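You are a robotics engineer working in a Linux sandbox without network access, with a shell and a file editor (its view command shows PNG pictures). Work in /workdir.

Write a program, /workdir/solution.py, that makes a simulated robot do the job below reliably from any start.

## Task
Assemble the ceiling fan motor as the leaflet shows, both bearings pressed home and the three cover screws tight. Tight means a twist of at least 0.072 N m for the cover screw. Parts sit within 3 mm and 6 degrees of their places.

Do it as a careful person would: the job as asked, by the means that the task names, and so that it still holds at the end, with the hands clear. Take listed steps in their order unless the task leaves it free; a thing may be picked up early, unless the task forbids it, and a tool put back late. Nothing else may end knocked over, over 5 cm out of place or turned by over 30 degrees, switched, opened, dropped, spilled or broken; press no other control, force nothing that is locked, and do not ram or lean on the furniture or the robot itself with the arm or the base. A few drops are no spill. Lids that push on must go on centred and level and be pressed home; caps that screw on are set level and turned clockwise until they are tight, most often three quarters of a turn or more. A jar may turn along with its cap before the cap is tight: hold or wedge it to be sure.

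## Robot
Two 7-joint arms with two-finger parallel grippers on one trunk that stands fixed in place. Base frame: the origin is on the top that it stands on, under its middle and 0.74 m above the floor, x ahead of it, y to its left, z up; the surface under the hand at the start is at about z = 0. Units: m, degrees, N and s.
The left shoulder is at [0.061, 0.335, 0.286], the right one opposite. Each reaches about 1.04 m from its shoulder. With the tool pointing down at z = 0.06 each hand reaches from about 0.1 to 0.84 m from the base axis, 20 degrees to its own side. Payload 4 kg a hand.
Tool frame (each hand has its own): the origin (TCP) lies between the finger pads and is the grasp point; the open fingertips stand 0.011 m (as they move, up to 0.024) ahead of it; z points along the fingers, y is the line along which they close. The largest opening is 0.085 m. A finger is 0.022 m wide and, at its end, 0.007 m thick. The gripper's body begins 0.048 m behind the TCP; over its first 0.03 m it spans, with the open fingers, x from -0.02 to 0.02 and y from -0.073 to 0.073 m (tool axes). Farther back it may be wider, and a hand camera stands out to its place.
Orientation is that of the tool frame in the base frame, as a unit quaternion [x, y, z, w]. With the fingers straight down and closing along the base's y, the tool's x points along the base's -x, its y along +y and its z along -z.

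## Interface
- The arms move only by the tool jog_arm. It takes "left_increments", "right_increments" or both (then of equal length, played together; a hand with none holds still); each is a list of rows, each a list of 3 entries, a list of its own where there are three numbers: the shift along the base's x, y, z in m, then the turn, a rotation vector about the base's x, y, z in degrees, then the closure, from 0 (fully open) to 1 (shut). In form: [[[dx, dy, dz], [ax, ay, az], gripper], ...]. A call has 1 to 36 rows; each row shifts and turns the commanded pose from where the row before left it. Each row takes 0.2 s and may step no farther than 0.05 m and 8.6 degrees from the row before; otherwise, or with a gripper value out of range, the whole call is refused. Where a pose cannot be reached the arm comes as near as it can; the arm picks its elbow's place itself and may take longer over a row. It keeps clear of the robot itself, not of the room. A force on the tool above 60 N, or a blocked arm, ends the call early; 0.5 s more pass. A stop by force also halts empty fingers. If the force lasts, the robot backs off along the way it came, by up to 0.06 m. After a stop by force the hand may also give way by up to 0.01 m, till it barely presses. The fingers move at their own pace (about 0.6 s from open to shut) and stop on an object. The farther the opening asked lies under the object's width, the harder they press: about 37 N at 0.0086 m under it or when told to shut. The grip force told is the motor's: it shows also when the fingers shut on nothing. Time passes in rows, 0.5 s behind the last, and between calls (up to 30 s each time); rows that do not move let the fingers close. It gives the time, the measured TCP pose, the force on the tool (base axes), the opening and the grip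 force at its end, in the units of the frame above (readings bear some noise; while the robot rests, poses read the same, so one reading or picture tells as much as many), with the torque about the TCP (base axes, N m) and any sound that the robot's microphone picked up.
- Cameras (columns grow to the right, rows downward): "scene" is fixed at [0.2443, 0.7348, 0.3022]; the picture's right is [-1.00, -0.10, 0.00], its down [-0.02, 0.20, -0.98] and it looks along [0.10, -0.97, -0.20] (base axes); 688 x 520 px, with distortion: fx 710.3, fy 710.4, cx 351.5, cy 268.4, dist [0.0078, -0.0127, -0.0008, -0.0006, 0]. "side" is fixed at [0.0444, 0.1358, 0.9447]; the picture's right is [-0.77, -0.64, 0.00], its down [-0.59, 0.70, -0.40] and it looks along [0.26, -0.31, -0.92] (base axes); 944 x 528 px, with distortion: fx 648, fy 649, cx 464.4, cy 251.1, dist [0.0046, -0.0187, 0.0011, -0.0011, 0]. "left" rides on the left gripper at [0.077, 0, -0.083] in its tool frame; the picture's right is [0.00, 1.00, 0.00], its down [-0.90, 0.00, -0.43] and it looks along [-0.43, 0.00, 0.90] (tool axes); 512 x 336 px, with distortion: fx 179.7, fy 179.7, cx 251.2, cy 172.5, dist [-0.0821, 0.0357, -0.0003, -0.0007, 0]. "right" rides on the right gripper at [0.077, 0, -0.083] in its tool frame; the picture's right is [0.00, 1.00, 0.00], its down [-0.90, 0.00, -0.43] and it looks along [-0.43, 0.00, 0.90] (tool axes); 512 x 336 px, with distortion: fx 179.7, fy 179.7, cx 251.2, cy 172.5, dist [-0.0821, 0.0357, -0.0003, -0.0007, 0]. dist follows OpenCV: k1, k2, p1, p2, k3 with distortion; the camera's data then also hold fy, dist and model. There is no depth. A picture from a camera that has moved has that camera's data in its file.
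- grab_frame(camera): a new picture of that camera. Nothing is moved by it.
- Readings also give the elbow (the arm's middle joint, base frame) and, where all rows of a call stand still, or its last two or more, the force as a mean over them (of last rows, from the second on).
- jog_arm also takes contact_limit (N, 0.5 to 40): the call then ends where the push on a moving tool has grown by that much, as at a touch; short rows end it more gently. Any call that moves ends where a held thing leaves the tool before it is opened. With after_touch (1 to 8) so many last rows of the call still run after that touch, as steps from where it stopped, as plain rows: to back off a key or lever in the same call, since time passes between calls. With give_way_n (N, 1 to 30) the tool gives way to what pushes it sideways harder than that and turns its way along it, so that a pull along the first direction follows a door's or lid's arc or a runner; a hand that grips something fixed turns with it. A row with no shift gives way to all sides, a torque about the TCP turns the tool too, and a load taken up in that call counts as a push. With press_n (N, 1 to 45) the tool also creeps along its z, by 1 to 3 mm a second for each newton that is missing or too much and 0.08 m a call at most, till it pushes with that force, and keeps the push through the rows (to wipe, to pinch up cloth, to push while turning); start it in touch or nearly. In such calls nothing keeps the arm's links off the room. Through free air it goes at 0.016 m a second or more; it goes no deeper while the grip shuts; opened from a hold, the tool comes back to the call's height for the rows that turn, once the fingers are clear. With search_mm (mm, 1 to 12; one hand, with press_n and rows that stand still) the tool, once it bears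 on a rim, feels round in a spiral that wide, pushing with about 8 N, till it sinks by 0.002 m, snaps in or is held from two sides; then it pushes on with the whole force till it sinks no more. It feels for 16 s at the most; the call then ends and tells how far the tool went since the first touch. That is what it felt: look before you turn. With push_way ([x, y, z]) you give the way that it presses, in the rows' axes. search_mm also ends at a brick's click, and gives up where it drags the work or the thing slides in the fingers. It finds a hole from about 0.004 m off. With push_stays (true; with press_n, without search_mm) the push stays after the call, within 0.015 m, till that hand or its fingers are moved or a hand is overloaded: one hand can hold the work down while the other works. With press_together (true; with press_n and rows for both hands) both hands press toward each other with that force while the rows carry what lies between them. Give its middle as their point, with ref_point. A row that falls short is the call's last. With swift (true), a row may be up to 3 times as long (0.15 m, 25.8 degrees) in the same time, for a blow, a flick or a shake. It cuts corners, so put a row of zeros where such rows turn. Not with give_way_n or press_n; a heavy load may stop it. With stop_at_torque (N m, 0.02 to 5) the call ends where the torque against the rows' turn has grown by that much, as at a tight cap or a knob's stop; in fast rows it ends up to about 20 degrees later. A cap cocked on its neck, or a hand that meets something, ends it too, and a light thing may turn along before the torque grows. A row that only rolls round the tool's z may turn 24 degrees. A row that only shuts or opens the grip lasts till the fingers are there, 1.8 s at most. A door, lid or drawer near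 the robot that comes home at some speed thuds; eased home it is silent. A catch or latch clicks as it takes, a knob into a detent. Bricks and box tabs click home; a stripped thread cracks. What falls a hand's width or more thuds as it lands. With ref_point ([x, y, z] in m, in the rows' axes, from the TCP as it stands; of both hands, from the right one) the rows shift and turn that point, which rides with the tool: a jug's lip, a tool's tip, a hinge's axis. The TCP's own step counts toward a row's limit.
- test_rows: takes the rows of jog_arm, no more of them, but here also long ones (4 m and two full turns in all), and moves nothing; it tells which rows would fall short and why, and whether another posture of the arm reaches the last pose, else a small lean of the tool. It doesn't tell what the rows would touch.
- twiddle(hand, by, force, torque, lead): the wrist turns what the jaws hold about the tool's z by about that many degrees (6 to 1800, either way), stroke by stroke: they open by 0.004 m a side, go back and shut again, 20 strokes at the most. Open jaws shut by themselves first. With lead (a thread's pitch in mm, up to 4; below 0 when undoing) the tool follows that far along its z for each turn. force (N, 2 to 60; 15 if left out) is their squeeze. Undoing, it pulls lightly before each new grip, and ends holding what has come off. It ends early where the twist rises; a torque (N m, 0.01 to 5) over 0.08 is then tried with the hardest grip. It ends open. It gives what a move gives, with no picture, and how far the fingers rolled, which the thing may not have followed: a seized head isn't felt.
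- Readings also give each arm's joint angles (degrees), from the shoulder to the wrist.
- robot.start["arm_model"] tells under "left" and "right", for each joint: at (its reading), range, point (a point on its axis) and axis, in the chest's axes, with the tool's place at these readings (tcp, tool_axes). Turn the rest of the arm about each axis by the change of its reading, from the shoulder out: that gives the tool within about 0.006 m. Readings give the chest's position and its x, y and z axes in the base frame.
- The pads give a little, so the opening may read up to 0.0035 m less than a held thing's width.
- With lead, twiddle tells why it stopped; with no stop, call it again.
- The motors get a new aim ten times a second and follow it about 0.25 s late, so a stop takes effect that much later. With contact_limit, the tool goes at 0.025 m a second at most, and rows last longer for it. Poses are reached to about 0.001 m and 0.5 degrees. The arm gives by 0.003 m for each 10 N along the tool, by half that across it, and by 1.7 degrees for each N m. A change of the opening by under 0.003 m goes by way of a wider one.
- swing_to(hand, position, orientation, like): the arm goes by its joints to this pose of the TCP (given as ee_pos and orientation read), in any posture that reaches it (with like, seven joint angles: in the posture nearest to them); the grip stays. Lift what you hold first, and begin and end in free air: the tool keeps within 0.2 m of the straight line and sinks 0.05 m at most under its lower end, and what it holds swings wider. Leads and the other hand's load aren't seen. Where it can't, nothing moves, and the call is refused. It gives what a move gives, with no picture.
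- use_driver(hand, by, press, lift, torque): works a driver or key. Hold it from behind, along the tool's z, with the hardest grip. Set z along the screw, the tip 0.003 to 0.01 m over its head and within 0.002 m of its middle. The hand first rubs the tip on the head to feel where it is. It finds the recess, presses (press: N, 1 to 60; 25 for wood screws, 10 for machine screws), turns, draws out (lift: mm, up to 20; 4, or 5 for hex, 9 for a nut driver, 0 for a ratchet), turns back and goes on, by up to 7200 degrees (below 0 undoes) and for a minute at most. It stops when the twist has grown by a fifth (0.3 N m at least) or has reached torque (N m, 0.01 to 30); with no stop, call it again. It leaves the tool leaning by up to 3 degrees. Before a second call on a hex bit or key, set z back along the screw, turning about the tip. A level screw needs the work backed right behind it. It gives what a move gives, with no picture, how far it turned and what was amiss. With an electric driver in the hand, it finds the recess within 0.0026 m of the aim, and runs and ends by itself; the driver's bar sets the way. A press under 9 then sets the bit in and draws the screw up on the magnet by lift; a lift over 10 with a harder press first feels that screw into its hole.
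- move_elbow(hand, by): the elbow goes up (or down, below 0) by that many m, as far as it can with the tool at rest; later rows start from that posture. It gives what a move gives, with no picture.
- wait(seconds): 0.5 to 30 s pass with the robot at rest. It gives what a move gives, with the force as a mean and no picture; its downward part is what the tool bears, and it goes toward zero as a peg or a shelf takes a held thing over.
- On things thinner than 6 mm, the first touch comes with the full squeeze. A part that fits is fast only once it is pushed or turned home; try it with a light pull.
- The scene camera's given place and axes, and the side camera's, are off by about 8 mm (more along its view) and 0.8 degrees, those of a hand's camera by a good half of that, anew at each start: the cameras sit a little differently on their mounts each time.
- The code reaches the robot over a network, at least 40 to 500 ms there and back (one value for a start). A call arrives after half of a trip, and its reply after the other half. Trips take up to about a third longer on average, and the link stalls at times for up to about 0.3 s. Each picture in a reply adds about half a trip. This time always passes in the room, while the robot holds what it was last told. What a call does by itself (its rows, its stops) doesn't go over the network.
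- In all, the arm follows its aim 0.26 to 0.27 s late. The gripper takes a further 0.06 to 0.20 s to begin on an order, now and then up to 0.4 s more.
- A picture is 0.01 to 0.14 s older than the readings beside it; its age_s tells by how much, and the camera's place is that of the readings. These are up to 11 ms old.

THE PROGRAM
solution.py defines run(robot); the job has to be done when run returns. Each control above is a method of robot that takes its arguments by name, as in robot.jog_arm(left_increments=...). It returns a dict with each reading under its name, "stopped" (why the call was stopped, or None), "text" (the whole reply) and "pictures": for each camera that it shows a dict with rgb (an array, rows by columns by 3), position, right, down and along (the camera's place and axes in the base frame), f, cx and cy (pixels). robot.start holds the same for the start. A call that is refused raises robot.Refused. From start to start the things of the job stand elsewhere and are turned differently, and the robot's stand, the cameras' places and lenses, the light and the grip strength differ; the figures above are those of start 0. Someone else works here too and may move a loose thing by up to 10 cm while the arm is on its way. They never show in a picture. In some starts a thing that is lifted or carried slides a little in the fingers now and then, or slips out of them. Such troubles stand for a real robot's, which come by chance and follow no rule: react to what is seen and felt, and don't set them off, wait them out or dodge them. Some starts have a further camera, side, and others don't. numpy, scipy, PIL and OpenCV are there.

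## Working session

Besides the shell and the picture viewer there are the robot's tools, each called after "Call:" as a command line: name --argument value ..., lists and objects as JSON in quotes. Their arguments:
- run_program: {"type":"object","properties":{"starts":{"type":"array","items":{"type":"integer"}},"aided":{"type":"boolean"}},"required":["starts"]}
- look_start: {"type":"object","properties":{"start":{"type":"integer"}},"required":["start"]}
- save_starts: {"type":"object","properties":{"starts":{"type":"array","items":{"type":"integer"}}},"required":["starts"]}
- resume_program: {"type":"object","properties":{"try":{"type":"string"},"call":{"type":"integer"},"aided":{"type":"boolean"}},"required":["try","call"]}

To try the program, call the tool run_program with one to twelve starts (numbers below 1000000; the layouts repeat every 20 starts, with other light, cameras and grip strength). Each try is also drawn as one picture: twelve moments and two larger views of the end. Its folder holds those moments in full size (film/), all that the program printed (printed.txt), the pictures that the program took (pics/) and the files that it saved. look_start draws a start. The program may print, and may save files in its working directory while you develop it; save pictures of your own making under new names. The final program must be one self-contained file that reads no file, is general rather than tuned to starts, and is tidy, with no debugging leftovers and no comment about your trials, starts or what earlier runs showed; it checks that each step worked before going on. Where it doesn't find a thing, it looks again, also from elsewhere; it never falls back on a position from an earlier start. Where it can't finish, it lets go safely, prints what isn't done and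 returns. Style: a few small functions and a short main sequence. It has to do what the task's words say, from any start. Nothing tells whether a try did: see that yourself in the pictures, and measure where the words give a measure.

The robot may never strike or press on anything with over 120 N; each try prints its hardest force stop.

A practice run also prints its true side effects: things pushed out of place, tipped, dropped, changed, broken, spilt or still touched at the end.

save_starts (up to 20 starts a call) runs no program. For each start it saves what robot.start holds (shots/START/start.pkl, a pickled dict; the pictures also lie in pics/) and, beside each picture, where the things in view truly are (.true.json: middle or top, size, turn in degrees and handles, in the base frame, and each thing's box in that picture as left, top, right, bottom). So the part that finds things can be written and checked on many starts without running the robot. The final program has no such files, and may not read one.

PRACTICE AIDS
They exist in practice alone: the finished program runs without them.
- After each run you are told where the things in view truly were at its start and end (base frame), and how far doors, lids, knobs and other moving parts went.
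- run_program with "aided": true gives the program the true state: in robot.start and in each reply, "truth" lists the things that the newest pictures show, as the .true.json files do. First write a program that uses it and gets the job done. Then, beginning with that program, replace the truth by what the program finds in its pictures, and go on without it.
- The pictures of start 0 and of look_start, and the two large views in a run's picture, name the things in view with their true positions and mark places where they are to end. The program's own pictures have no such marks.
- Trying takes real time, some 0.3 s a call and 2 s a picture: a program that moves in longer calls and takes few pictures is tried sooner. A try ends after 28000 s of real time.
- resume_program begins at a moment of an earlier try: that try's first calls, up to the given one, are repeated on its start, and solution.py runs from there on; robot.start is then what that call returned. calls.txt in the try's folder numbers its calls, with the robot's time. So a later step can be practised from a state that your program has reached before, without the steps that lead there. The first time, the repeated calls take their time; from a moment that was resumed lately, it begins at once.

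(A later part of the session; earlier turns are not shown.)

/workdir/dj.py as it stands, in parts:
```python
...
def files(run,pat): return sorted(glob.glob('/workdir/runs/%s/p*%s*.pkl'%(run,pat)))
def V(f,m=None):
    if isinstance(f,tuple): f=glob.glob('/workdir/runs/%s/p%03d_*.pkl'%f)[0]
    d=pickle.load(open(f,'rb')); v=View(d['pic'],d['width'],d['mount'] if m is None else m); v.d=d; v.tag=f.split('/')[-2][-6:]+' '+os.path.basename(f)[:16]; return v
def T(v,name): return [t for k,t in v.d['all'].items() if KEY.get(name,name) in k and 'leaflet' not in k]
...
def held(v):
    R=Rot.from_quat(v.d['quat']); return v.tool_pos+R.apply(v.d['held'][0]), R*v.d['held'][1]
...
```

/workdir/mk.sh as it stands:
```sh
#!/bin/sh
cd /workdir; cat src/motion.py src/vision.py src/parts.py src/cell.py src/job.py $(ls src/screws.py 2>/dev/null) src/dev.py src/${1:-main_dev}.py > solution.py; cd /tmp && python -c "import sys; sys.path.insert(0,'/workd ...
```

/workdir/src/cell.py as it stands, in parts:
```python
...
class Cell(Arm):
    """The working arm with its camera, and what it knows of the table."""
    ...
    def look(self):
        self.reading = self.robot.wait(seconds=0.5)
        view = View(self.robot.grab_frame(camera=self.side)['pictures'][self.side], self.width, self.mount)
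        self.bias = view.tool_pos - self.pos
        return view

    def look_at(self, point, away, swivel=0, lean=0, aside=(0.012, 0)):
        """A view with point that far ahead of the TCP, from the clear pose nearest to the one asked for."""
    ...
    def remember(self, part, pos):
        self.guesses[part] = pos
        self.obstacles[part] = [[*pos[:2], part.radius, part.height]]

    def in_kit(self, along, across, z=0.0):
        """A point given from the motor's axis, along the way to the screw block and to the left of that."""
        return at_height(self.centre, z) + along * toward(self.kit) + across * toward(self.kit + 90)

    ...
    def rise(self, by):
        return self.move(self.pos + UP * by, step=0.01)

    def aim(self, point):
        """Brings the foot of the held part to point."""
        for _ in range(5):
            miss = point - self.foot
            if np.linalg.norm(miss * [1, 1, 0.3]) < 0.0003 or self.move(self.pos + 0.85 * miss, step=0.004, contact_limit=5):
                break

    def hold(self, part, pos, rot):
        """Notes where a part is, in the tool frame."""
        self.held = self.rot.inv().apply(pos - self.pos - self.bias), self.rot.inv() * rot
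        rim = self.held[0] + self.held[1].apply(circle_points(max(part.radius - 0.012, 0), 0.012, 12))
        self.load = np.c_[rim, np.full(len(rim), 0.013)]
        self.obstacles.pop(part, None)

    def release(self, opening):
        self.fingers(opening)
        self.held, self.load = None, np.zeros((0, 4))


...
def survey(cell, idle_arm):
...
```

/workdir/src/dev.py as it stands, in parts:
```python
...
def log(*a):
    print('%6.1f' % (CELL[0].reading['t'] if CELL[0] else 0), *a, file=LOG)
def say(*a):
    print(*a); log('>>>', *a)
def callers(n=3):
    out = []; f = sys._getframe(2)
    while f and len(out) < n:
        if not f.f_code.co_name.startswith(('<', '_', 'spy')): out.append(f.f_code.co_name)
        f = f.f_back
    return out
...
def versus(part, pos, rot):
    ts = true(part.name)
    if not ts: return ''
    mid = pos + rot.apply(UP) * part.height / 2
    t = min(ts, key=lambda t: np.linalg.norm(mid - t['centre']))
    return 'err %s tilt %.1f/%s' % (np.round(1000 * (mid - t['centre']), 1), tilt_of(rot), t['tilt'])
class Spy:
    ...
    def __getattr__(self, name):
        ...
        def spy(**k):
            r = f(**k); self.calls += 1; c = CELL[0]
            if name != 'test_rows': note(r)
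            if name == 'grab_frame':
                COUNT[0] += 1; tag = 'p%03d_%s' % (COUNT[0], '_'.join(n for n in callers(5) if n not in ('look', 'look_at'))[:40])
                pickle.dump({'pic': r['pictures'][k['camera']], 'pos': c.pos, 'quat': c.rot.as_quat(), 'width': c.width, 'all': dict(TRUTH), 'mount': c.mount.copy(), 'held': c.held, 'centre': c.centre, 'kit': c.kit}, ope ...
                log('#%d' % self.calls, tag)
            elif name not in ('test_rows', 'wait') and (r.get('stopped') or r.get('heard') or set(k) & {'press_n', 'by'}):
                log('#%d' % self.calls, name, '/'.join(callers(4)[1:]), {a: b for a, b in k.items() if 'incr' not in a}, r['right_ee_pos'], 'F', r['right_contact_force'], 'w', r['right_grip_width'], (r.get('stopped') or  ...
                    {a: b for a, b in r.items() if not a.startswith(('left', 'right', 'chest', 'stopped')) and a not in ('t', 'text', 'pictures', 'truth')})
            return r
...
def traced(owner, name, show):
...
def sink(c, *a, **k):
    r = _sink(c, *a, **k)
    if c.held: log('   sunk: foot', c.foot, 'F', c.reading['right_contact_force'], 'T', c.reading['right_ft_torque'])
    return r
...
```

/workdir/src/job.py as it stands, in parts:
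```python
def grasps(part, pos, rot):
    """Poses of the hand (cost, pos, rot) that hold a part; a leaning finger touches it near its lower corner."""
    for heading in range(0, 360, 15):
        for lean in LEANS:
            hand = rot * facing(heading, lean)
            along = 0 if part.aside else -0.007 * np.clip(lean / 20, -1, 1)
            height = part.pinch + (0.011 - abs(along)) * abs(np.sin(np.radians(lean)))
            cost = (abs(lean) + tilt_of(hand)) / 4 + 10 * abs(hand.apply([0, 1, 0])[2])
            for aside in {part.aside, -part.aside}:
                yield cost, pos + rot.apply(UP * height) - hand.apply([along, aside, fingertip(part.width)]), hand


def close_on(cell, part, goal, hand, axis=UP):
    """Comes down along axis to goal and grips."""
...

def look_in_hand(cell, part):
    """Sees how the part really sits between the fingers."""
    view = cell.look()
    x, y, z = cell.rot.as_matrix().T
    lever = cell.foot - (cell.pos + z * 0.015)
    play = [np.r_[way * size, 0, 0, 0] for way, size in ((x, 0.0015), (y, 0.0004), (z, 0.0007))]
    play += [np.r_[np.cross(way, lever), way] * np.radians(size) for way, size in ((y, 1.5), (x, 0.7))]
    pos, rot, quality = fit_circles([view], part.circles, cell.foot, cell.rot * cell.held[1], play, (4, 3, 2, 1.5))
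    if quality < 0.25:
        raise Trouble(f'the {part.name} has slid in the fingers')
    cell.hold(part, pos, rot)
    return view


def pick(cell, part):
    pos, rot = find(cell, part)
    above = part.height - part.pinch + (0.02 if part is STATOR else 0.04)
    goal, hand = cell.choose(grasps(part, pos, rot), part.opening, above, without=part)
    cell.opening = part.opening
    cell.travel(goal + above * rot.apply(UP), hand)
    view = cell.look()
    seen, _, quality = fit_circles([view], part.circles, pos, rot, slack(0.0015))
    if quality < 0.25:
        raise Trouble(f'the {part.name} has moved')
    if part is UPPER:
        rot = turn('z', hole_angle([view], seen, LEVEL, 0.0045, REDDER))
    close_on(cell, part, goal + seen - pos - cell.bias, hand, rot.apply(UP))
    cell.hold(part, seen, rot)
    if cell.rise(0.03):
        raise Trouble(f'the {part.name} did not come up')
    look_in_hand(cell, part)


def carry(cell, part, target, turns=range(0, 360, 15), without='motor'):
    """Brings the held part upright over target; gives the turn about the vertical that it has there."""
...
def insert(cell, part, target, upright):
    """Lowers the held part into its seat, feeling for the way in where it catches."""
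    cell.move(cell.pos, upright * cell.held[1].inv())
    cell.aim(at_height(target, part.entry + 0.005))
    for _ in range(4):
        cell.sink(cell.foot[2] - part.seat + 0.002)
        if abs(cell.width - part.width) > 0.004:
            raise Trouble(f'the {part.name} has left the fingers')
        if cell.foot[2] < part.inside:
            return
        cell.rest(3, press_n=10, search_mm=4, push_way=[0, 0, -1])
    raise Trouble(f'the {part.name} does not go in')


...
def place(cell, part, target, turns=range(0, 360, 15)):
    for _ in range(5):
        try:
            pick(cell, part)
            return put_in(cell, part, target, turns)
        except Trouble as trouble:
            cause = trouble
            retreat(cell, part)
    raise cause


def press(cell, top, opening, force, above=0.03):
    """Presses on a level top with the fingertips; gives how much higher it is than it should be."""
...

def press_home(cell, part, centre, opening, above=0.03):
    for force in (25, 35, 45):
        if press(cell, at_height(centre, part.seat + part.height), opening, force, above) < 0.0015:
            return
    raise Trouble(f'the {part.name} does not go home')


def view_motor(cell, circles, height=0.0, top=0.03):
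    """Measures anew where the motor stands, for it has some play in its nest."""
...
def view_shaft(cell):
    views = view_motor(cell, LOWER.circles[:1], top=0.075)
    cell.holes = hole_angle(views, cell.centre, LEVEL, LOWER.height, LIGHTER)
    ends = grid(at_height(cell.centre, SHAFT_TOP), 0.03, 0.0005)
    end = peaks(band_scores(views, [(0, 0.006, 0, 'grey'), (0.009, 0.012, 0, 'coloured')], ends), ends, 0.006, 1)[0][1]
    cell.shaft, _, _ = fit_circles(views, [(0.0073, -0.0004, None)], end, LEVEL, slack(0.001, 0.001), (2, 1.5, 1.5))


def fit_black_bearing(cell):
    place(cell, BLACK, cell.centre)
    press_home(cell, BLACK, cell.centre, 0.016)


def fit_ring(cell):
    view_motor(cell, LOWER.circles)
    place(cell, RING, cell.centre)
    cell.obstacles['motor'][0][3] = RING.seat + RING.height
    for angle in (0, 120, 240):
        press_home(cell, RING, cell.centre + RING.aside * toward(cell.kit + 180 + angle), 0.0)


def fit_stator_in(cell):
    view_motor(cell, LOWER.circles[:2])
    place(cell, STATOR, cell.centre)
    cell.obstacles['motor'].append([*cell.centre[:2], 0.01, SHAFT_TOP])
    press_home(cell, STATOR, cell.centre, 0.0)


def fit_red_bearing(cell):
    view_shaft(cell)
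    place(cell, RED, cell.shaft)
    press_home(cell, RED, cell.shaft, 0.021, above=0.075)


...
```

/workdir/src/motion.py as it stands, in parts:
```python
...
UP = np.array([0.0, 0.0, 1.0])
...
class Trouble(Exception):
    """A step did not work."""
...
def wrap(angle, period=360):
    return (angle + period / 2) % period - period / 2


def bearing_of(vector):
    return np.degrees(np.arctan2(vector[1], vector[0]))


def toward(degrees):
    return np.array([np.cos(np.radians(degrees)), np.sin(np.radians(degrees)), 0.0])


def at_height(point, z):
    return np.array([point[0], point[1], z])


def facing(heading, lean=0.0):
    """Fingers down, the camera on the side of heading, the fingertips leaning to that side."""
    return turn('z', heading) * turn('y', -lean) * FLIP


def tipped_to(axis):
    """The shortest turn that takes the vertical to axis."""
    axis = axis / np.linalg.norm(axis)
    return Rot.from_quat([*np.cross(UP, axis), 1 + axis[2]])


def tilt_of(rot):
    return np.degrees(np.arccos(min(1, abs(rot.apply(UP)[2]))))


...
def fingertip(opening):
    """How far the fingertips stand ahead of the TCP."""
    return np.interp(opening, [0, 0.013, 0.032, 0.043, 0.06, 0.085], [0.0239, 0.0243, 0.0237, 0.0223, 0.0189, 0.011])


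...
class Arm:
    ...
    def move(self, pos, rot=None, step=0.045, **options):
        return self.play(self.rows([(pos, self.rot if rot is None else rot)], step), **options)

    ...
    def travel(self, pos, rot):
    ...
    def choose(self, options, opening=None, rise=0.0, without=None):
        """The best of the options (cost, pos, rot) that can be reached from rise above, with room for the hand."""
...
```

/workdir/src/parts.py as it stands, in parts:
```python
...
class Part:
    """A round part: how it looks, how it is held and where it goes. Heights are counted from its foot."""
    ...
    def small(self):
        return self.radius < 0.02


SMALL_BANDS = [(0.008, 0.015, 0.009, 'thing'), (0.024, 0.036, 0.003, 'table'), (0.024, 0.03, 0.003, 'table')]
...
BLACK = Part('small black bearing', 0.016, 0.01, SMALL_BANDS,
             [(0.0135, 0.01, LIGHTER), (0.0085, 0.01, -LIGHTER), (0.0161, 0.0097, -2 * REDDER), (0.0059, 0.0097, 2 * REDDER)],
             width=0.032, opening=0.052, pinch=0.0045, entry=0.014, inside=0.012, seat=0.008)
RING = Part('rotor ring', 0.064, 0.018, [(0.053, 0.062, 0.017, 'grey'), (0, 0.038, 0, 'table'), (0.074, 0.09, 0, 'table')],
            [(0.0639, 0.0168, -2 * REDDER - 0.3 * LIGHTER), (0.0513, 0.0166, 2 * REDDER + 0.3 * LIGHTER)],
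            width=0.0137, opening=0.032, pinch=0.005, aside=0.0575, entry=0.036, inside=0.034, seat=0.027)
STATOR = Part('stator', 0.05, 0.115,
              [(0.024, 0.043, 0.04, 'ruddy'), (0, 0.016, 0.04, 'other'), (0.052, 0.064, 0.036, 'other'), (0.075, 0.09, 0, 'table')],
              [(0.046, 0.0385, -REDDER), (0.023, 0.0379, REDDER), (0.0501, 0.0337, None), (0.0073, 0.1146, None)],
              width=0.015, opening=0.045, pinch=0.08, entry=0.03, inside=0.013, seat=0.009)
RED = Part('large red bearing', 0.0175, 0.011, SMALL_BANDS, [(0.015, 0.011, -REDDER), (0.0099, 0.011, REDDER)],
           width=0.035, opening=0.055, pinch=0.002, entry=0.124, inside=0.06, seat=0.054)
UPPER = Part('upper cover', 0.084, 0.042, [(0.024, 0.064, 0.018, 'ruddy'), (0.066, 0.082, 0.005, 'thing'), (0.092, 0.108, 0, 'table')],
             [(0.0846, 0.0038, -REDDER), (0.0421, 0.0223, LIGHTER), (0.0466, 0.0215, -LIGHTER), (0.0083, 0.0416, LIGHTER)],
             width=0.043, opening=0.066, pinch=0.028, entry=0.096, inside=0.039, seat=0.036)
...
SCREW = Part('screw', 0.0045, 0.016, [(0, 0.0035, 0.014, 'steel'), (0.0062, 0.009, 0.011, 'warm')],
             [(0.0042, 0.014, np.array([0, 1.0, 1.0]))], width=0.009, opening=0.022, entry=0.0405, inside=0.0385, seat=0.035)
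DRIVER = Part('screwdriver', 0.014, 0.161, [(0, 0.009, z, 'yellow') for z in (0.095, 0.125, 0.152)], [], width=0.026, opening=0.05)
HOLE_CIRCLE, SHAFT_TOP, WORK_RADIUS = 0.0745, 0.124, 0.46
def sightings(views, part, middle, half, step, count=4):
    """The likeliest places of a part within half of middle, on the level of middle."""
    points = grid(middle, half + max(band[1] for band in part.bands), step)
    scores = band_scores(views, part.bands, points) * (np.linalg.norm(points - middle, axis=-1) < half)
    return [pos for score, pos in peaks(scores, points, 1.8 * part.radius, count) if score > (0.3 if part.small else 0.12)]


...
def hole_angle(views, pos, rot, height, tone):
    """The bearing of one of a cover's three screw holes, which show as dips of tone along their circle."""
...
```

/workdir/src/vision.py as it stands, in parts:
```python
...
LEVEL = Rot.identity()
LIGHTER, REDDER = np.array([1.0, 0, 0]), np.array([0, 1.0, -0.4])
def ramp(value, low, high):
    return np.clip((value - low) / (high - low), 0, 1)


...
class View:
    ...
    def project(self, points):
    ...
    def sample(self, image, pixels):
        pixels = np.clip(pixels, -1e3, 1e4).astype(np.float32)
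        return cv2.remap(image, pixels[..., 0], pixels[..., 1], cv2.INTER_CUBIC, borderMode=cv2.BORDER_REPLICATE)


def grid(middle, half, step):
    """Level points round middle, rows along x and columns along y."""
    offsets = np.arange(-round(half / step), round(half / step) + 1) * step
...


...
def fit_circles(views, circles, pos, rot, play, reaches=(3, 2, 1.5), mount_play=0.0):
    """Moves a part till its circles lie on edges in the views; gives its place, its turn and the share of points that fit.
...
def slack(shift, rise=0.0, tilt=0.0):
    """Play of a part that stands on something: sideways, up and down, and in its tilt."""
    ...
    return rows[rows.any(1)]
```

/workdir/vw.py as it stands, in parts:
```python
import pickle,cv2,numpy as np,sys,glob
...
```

View /workdir/v/a.png

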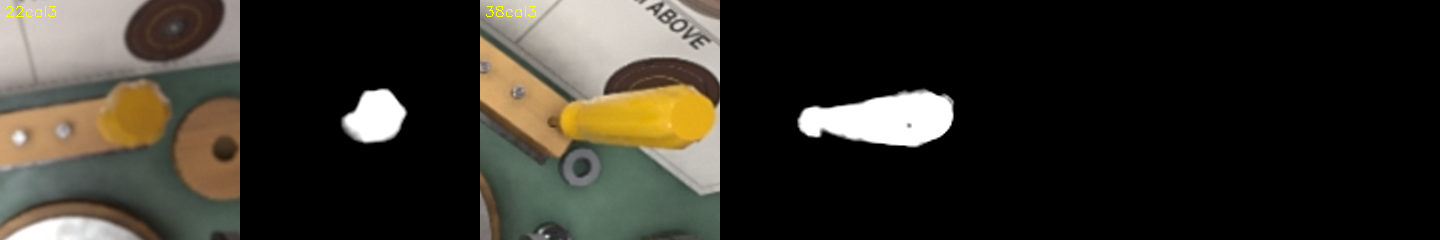

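View /workdir/v/b.png

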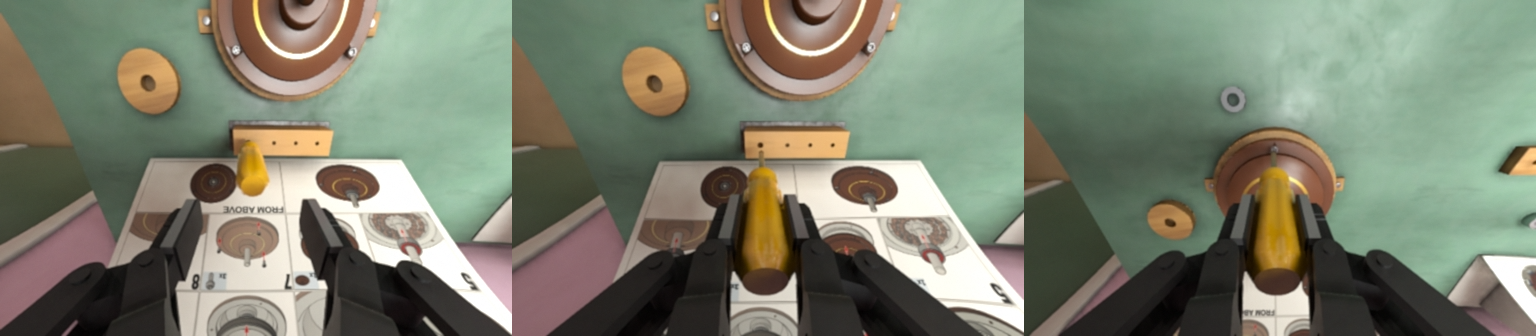

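```bash
cd /workdir && python - <<'EOF'
s=open('src/parts.py').read()
s=s.replace("return self.radius < 0.02","return self.bands is SMALL_BANDS")
s=s.replace("[], width=0.026, opening=0.05)","[],\n              width=0.026, opening=0.05, pinch=0.107, entry=0.041, inside=0.01, seat=0.004)")
s=s.replace("DRIVER = Part('screwdriver', 0.014, 0.161, [(0, 0.009, z, 'yellow') for z in (0.095, 0.125, 0.152)]","DRIVER = Part('screwdriver', 0.014, 0.157, [(0, 0.009, z, 'yellow') for z in (0.095, 0.125, 0.152)]")
s=s.replace("if score > (0.3 if part.small else 0.12)]","if score > (0.3 if part.radius < 0.02 and part is not DRIVER else 0.1)]")
s+='''

def fit_handle(views, foot):
    """The tip and the lean of the screwdriver, from the middle line of its handle in each view."""
    slope, offsets = UP.copy(), np.arange(-0.025, 0.0251, 0.0005)
    for _ in range(3):
        rows, misses = [], []
        for view in views:
            across = toward(bearing_of(foot - view.eye) + 90)
            for height in np.arange(0.085, 0.146, 0.01):
                line = foot + height * slope + offsets[:, None] * across
                yellow = ramp(view.sample(view.classes['yellow'], view.project(line)[None])[0], 0.2, 0.6)
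                if yellow.sum() > 20:
                    rows.append([*across[:2], *across[:2] * height])
                    misses.append(yellow @ offsets / yellow.sum())
        if len(rows) < 5 * len(views):
            raise Trouble('the screwdriver does not show clearly')
        change = np.linalg.lstsq(np.array(rows), np.array(misses), rcond=None)[0]
        foot, slope = foot + [*change[:2], 0], slope + [*change[2:], 0]
    return foot, tipped_to(slope)
'''
open('src/parts.py','w').write(s)

s=open('src/job.py').read()
s=s.replace("cost = (abs(lean) + tilt_of(hand)) / 4 + 10 * abs(hand.apply([0, 1, 0])[2])","cost = abs(lean) / 12 + tilt_of(hand) / 2.5 + 10 * abs(hand.apply([0, 1, 0])[2])")
a=s.index("def look_in_hand"); b=s.index("def pick(")
s=s[:a]+'''def look_in_hand(cell, part):
    """Sees how the part really sits between the fingers, where it can swing about the line of their grip."""
    view = cell.look()
    x, y, z = cell.rot.as_matrix().T
    pivot, rot = cell.pos + z * 0.021, cell.rot * cell.held[1]
    swings = [LEVEL, tipped_to(UP - y * y[2]) * tipped_to(rot.apply(UP)).inv()][:1 + (part is STATOR)]
    fits = []
    for swing in swings:
        lever = swing.apply(cell.foot - pivot)
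        play = [np.r_[way * size, 0, 0, 0] for way, size in ((x, 0.0015), (y, 0.0004), (z, 0.0007))]
        play += [np.r_[np.cross(way, lever), way] * np.radians(size) for way, size in ((y, 0.7 if part.small else 2), (x, 0.5))]
        fits.append(fit_circles([view], part.circles, pivot + lever, swing * rot, play, (6, 4, 3, 2, 1.5)[part.small:]))
    pos, rot, quality = max(fits, key=lambda fit: fit[2])
    if quality < 0.25:
        raise Trouble(f'the {part.name} has slid in the fingers')
    cell.hold(part, pos, rot)
    return view


'''+s[b:]
s=s.replace("""    cell.travel(goal + above * rot.apply(UP), hand)""","""    cell.travel(goal + above * UP, hand)""")
s=s.replace("goal + seen - pos - cell.bias, hand, rot.apply(UP))","goal + seen - pos - cell.bias, hand)")
a=s.index("    ends = grid(at_height(cell.centre, SHAFT_TOP)"); b=s.index("def fit_black_bearing")
s=s[:a]+'''    cell.shaft, _, _ = fit_circles(views, STATOR.circles, at_height(cell.centre, STATOR.seat), LEVEL, slack(0.0005, 0, 0.5))


'''+s[b:]
s=s.replace("""    cell.shaft, _, _ = fit_circles(views, STATOR.circles, at_height(cell.centre, STATOR.seat), LEVEL, slack(0.0005, 0, 0.5))
""","""    pos, rot, quality = fit_circles(views, STATOR.circles, at_height(cell.centre, STATOR.seat), LEVEL, slack(0.0005, 0, 0.5))
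    if quality < 0.25:
        raise Trouble('the stator does not stand upright')
    cell.shaft = pos + rot.apply(UP) * STATOR.height
""")
s=s.replace("""def press_home(cell, part, centre, opening, above=0.03):
    for force in (25, 35, 45):
        if press(cell, at_height(centre, part.seat + part.height), opening, force, above) < 0.0015:""","""def press_home(cell, part, centre, opening, above=0.03, forces=(10, 20)):
    for force in forces:
        if abs(press(cell, at_height(centre, part.seat + part.height), opening, force, above)) < 0.0016:""")
s=s.replace("press_home(cell, BLACK, cell.centre, 0.016)","press_home(cell, BLACK, cell.centre, 0.016, forces=(25, 40))")
s=s.replace("press_home(cell, RED, cell.shaft, 0.021, above=0.075)","press_home(cell, RED, cell.shaft, 0.021, 0.075, (25, 40))")
s=s.replace("for angle in (0, 120, 240):\n        press_home(cell, RING, cell.centre + RING.aside * toward(cell.kit + 180 + angle), 0.0)","for angle in (0, 120, 240):\n        press_home(cell, RING, cell.centre + RING.aside * toward(cell.kit + 180 + angle), 0.0, 0.015)")
s=s.replace("press_home(cell, STATOR, cell.centre, 0.0)","press_home(cell, STATOR, cell.centre, 0.0, 0.015)")
s=s.replace("    for _ in range(5):\n        try:\n            pick","    for _ in range(4):\n        try:\n            pick")
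open('src/job.py','w').write(s)
EOF
cat > src/screws.py <<'EOF'


def view_holes(cell):
    """The three holes of the fitted upper cover, the one that faces away from the screw block first."""
    views = view_motor(cell, UPPER.circles, UPPER.seat, 0.075)
    angle = hole_angle(views, at_height(cell.centre, UPPER.seat), LEVEL, 0.0045, REDDER)
    return cell.kit + 180 + wrap(angle - cell.kit - 180, 120) + np.array([0, 120, 240])


def hole_at(cell, angle, z):
    return at_height(cell.centre, z) + HOLE_CIRCLE * toward(angle)


def find_screw(cell, heading):
    """The screw in the block that is farthest from the screwdriver."""
    cell.travel(cell.in_kit(0.145, 0.02, 0.21), facing(heading))
    view = cell.look()
    found = [pos for pos in sightings([view], SCREW, cell.in_kit(0.145, 0.02, 0.033), 0.045, 0.0005, 6)
             if abs((pos - cell.centre) @ toward(cell.kit) - 0.145) < 0.009]
    for pos in sorted(found, key=lambda pos: -pos @ toward(cell.kit + 90)):
        pos, _, quality = fit_circles([view], SCREW.circles, pos, LEVEL, slack(0.001), (2, 1.5, 1.5))
        if quality > 0.5:
            return pos
    raise Trouble('no screw is to be seen in the block')


def take_screw(cell, side):
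    """Pinches a screw's head, the hand leaning away from the screwdriver and its camera on the given side."""
    foot = find_screw(cell, cell.kit + 90 * side)
    hand = facing(cell.kit + 90 * side, -15 * side)
    goal, back = foot + UP * 0.014 - hand.apply([0.004 * side, 0, 0.0213]), -hand.apply(UP)
    cell.opening = SCREW.opening
    cell.move(goal + 0.13 * back, hand)
    cell.move(goal + 0.025 * back)
    cell.look()
    close_on(cell, SCREW, goal - cell.bias, hand, back)
    cell.hold(SCREW, cell.pos + cell.bias + (foot - goal), LEVEL)
    cell.held = cell.held[0] + [cell.rot.inv().apply(foot - cell.foot)[0], 0, cell.rot.inv().apply(foot - cell.foot)[2]], cell.held[1]
    if cell.move(cell.pos + UP * 0.014, step=0.004) or cell.move(cell.pos + 0.1 * back):
        raise Trouble('the screw did not come up')


def set_screw(cell, angle):
    upright = carry(cell, SCREW, hole_at(cell, angle, SCREW.seat), [angle - cell.kit - 90])
    view = cell.look()
    cell.centre = at_height(fit_circles([view], UPPER.circles, at_height(cell.centre, UPPER.seat), LEVEL, slack(0.0005))[0], 0)
    insert(cell, SCREW, hole_at(cell, angle, 0), upright)
    cell.release(0.018)
    cell.rise(0.04)
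    cell.look()


def take_driver(cell):
    guess = cell.guesses[DRIVER]
    views = [cell.look_at(at_height(guess, 0.12), 0.09, swivel, -10) for swivel in (-90, 0, 90)]
    foot, rot = fit_handle(views, at_height(guess, DRIVER.seat))
    axis = rot.apply(UP)
    cell.holder = foot + axis * 0.025
    goal = foot + axis * (DRIVER.pinch + fingertip(DRIVER.width))
    goal, hand = cell.choose([(0, goal, rot * facing(cell.kit + angle)) for angle in range(0, 360, 60)], DRIVER.opening, 0.07, DRIVER)
    cell.opening = DRIVER.opening
    cell.travel(goal + 0.07 * axis, hand)
    cell.look()
    close_on(cell, DRIVER, goal - cell.bias, hand, axis)
    cell.hold(DRIVER, foot, rot)
    cell.held = cell.held[0] * [1, 0, 1], cell.held[1]
    if cell.move(cell.pos + 0.055 * axis, step=0.006):
        raise Trouble('the screwdriver did not come up')
    cell.look()


def drive(cell, angle):
    head = hole_at(cell, angle, SCREW.seat + SCREW.height)
    carry(cell, DRIVER, head)
    cell.look()
    cell.aim(head + UP * 0.006)
    for _ in range(7):
        cell.reading = cell.robot.use_driver(hand=cell.side, by=3600, press=10, lift=4, torque=0.13)
        stopped = cell.reading['stopped']
        if stopped:
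            break
    if 'twist has grown' not in (stopped or ''):
        raise Trouble(f'a screw does not come tight: {stopped}')
    offset = cell.rot.inv().apply(at_height(head, cell.foot[2]) - cell.pos - cell.bias)
    cell.held = offset, tipped_to(cell.held[0] * 0 + (np.array([0, 0, 0.021]) - offset) * [1, -1, -1]) if False else cell.held[1]
    cell.rise(0.02)


def put_driver_back(cell):
    upright = carry(cell, DRIVER, at_height(cell.holder, DRIVER.seat), [0], 'block')
    cell.look()
    insert(cell, DRIVER, cell.holder, upright)
    cell.release(DRIVER.opening)
    cell.rise(0.07)
    cell.remember(DRIVER, cell.holder)
EOF
python - <<'EOF'
s=open('/workdir/src/screws.py').read()
s=s.replace("""    cell.hold(SCREW, cell.pos + cell.bias + (foot - goal), LEVEL)
    cell.held = cell.held[0] + [cell.rot.inv().apply(foot - cell.foot)[0], 0, cell.rot.inv().apply(foot - cell.foot)[2]], cell.held[1]
""","""    cell.hold(SCREW, foot, LEVEL)
    cell.held = cell.held[0] * [1, 0, 1], cell.held[1]
""")
s=s.replace("""    cell.held = offset, tipped_to(cell.held[0] * 0 + (np.array([0, 0, 0.021]) - offset) * [1, -1, -1]) if False else cell.held[1]
""","""    cell.held = offset, cell.held[1]
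""")
open('/workdir/src/screws.py','w').write(s)
s=open('/workdir/src/dev.py').read()
s+='''traced(G, 'find_screw', lambda r, c, h: '%s %s' % (r, versus(SCREW, r, LEVEL)))
traced(G, 'take_screw', lambda r, c, s: 'held %s w %.4f' % (np.round(1000 * c.held[0], 1), c.width))
traced(G, 'set_screw', lambda r, c, a: versus(SCREW, hole_at(c, a, SCREW.seat), LEVEL))
traced(G, 'fit_handle', lambda r, *a: '%s %s' % (r[0], versus(DRIVER, *r)))
traced(G, 'take_driver', lambda r, c: 'held %s w %.4f %s' % (np.round(1000 * c.held[0], 1), c.width, versus(DRIVER, c.foot, c.rot * c.held[1])))
traced(G, 'drive', lambda r, c, a: 'held %s %s' % (np.round(1000 * c.held[0], 1), versus(SCREW, hole_at(c, a, 0.03), LEVEL)))
traced(G, 'view_holes', lambda r, c: '%s off %.2f' % (r, wrap(r[0] - c.holes, 120)))
'''
s=s.replace("(r.get('stopped') or '')[:150]","(r.get('stopped') or '').split(';')[0].replace('the force on the tool changed by as much as was asked', 'touch').replace(' (right hand)', '').replace('stopped in ', '')[:170]")
s=s.replace("log('#%d' % self.calls, name, '/'.join(callers(4)[1:]), {a: b for a, b in k.items() if 'incr' not in a}","log('#%d' % self.calls, '/'.join(callers(4)[1:]), ' '.join('%s=%s' % (a[:6], b) for a, b in k.items() if 'incr' not in a and a not in ('push_way', 'hand'))")
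open('/workdir/src/dev.py','w').write(s)
EOF
cat > src/main_dev.py <<'EOF'


def fit_screws(cell):
    angles = cell.angles = view_holes(cell)
    for angle, side in zip(angles, (-1, 1, 1)):
        take_screw(cell, side)
        set_screw(cell, angle)


def tighten(cell):
    view_motor(cell, UPPER.circles, UPPER.seat, 0.075)
    take_driver(cell)
    for angle in cell.angles:
        drive(cell, angle)
    put_driver_back(cell)


def run(robot):
    t0 = time.time()
    robot = Spy(robot)
    cell = CELL[0] = Cell(robot)
    try:
        survey(cell, Arm(robot, 'left'))
        for step in (fit_black_bearing, fit_ring, fit_stator_in, fit_red_bearing, fit_upper_cover, fit_screws, tighten, fit_seal):
            step(cell); log('=====', step.__name__, 'done; call', robot.calls, 'real', round(time.time() - t0))
        say('all done')
    except Trouble as e:
        say('FAILED', e)
    except Exception:
        say(traceback.format_exc()[-600:])
    say('t', cell.reading['t'], 'real', round(time.time() - t0))
EOF
./mk.sh
cat > a3.py <<'EOF'
from dj import *
for run in ('014_start0','014_start39'):
    vs=[V(f) for f in files(run,'view_shaft')[:2]]; c=vs[0].d['centre']
    p,r,q=fit_circles(vs, STATOR.circles, at_height(c, STATOR.seat), LEVEL, slack(0.0005, 0, 0.5)); print(1000*(p+r.apply(UP)*0.115-c),q, 1000*(p-c))
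v=V(('014_start39',31)); p,rot=held(v); R=Rot.from_quat(v.d['quat']); x,y,z=R.as_matrix().T; pivot=v.tool_pos+z*0.021
swing=tipped_to(UP - y * y[2]) * tipped_to(rot.apply(UP)).inv(); lever=swing.apply(p-pivot)
play = [np.r_[way * size, 0, 0, 0] for way, size in ((x, 0.0015), (y, 0.0004), (z, 0.0007))]
play += [np.r_[np.cross(way, lever), way] * np.radians(size) for way, size in ((y, 2), (x, 0.5))]
p,r,q=fit_circles([v], STATOR.circles, pivot + lever, swing * rot, play, (6, 4, 3, 2, 1.5)); print(q,tilt_of(r),p+r.apply(UP)*0.0575,T(v,'stator')[0]['centre'])
EOF
python a3.py
```

```text
1128 /workdir/solution.py
[ -1.1124   0.2785 123.9928] 0.32199019752090285 [0.1722 0.3561 9.    ]
[ -0.6933   0.5794 123.9872] 0.27925630767450726 [-0.0713 -1.0182  9.    ]
0.43181929912381956 2.672811881399945 [ 0.4226 -0.3628  0.0851] [0.423, -0.363, 0.085]
```

```bash
cd /workdir && sed -i "s/    if quality < 0.25:\n        raise Trouble('the stator does not/X/" src/job.py && python - <<'EOF'
s=open('/workdir/src/job.py').read()
s=s.replace("    if quality < 0.25:\n        raise Trouble('the stator does not","    if quality < 0.15:\n        raise Trouble('the stator does not")
s=s.replace("    for _ in range(4):\n        try:\n            pick","    for _ in range(3):\n        try:\n            pick")
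s=s.replace("    for _ in range(4):\n        cell.sink(","    for _ in range(3):\n        cell.sink(")
open('/workdir/src/job.py','w').write(s)
EOF
./mk.sh
```

```text
1128 /workdir/solution.py
```

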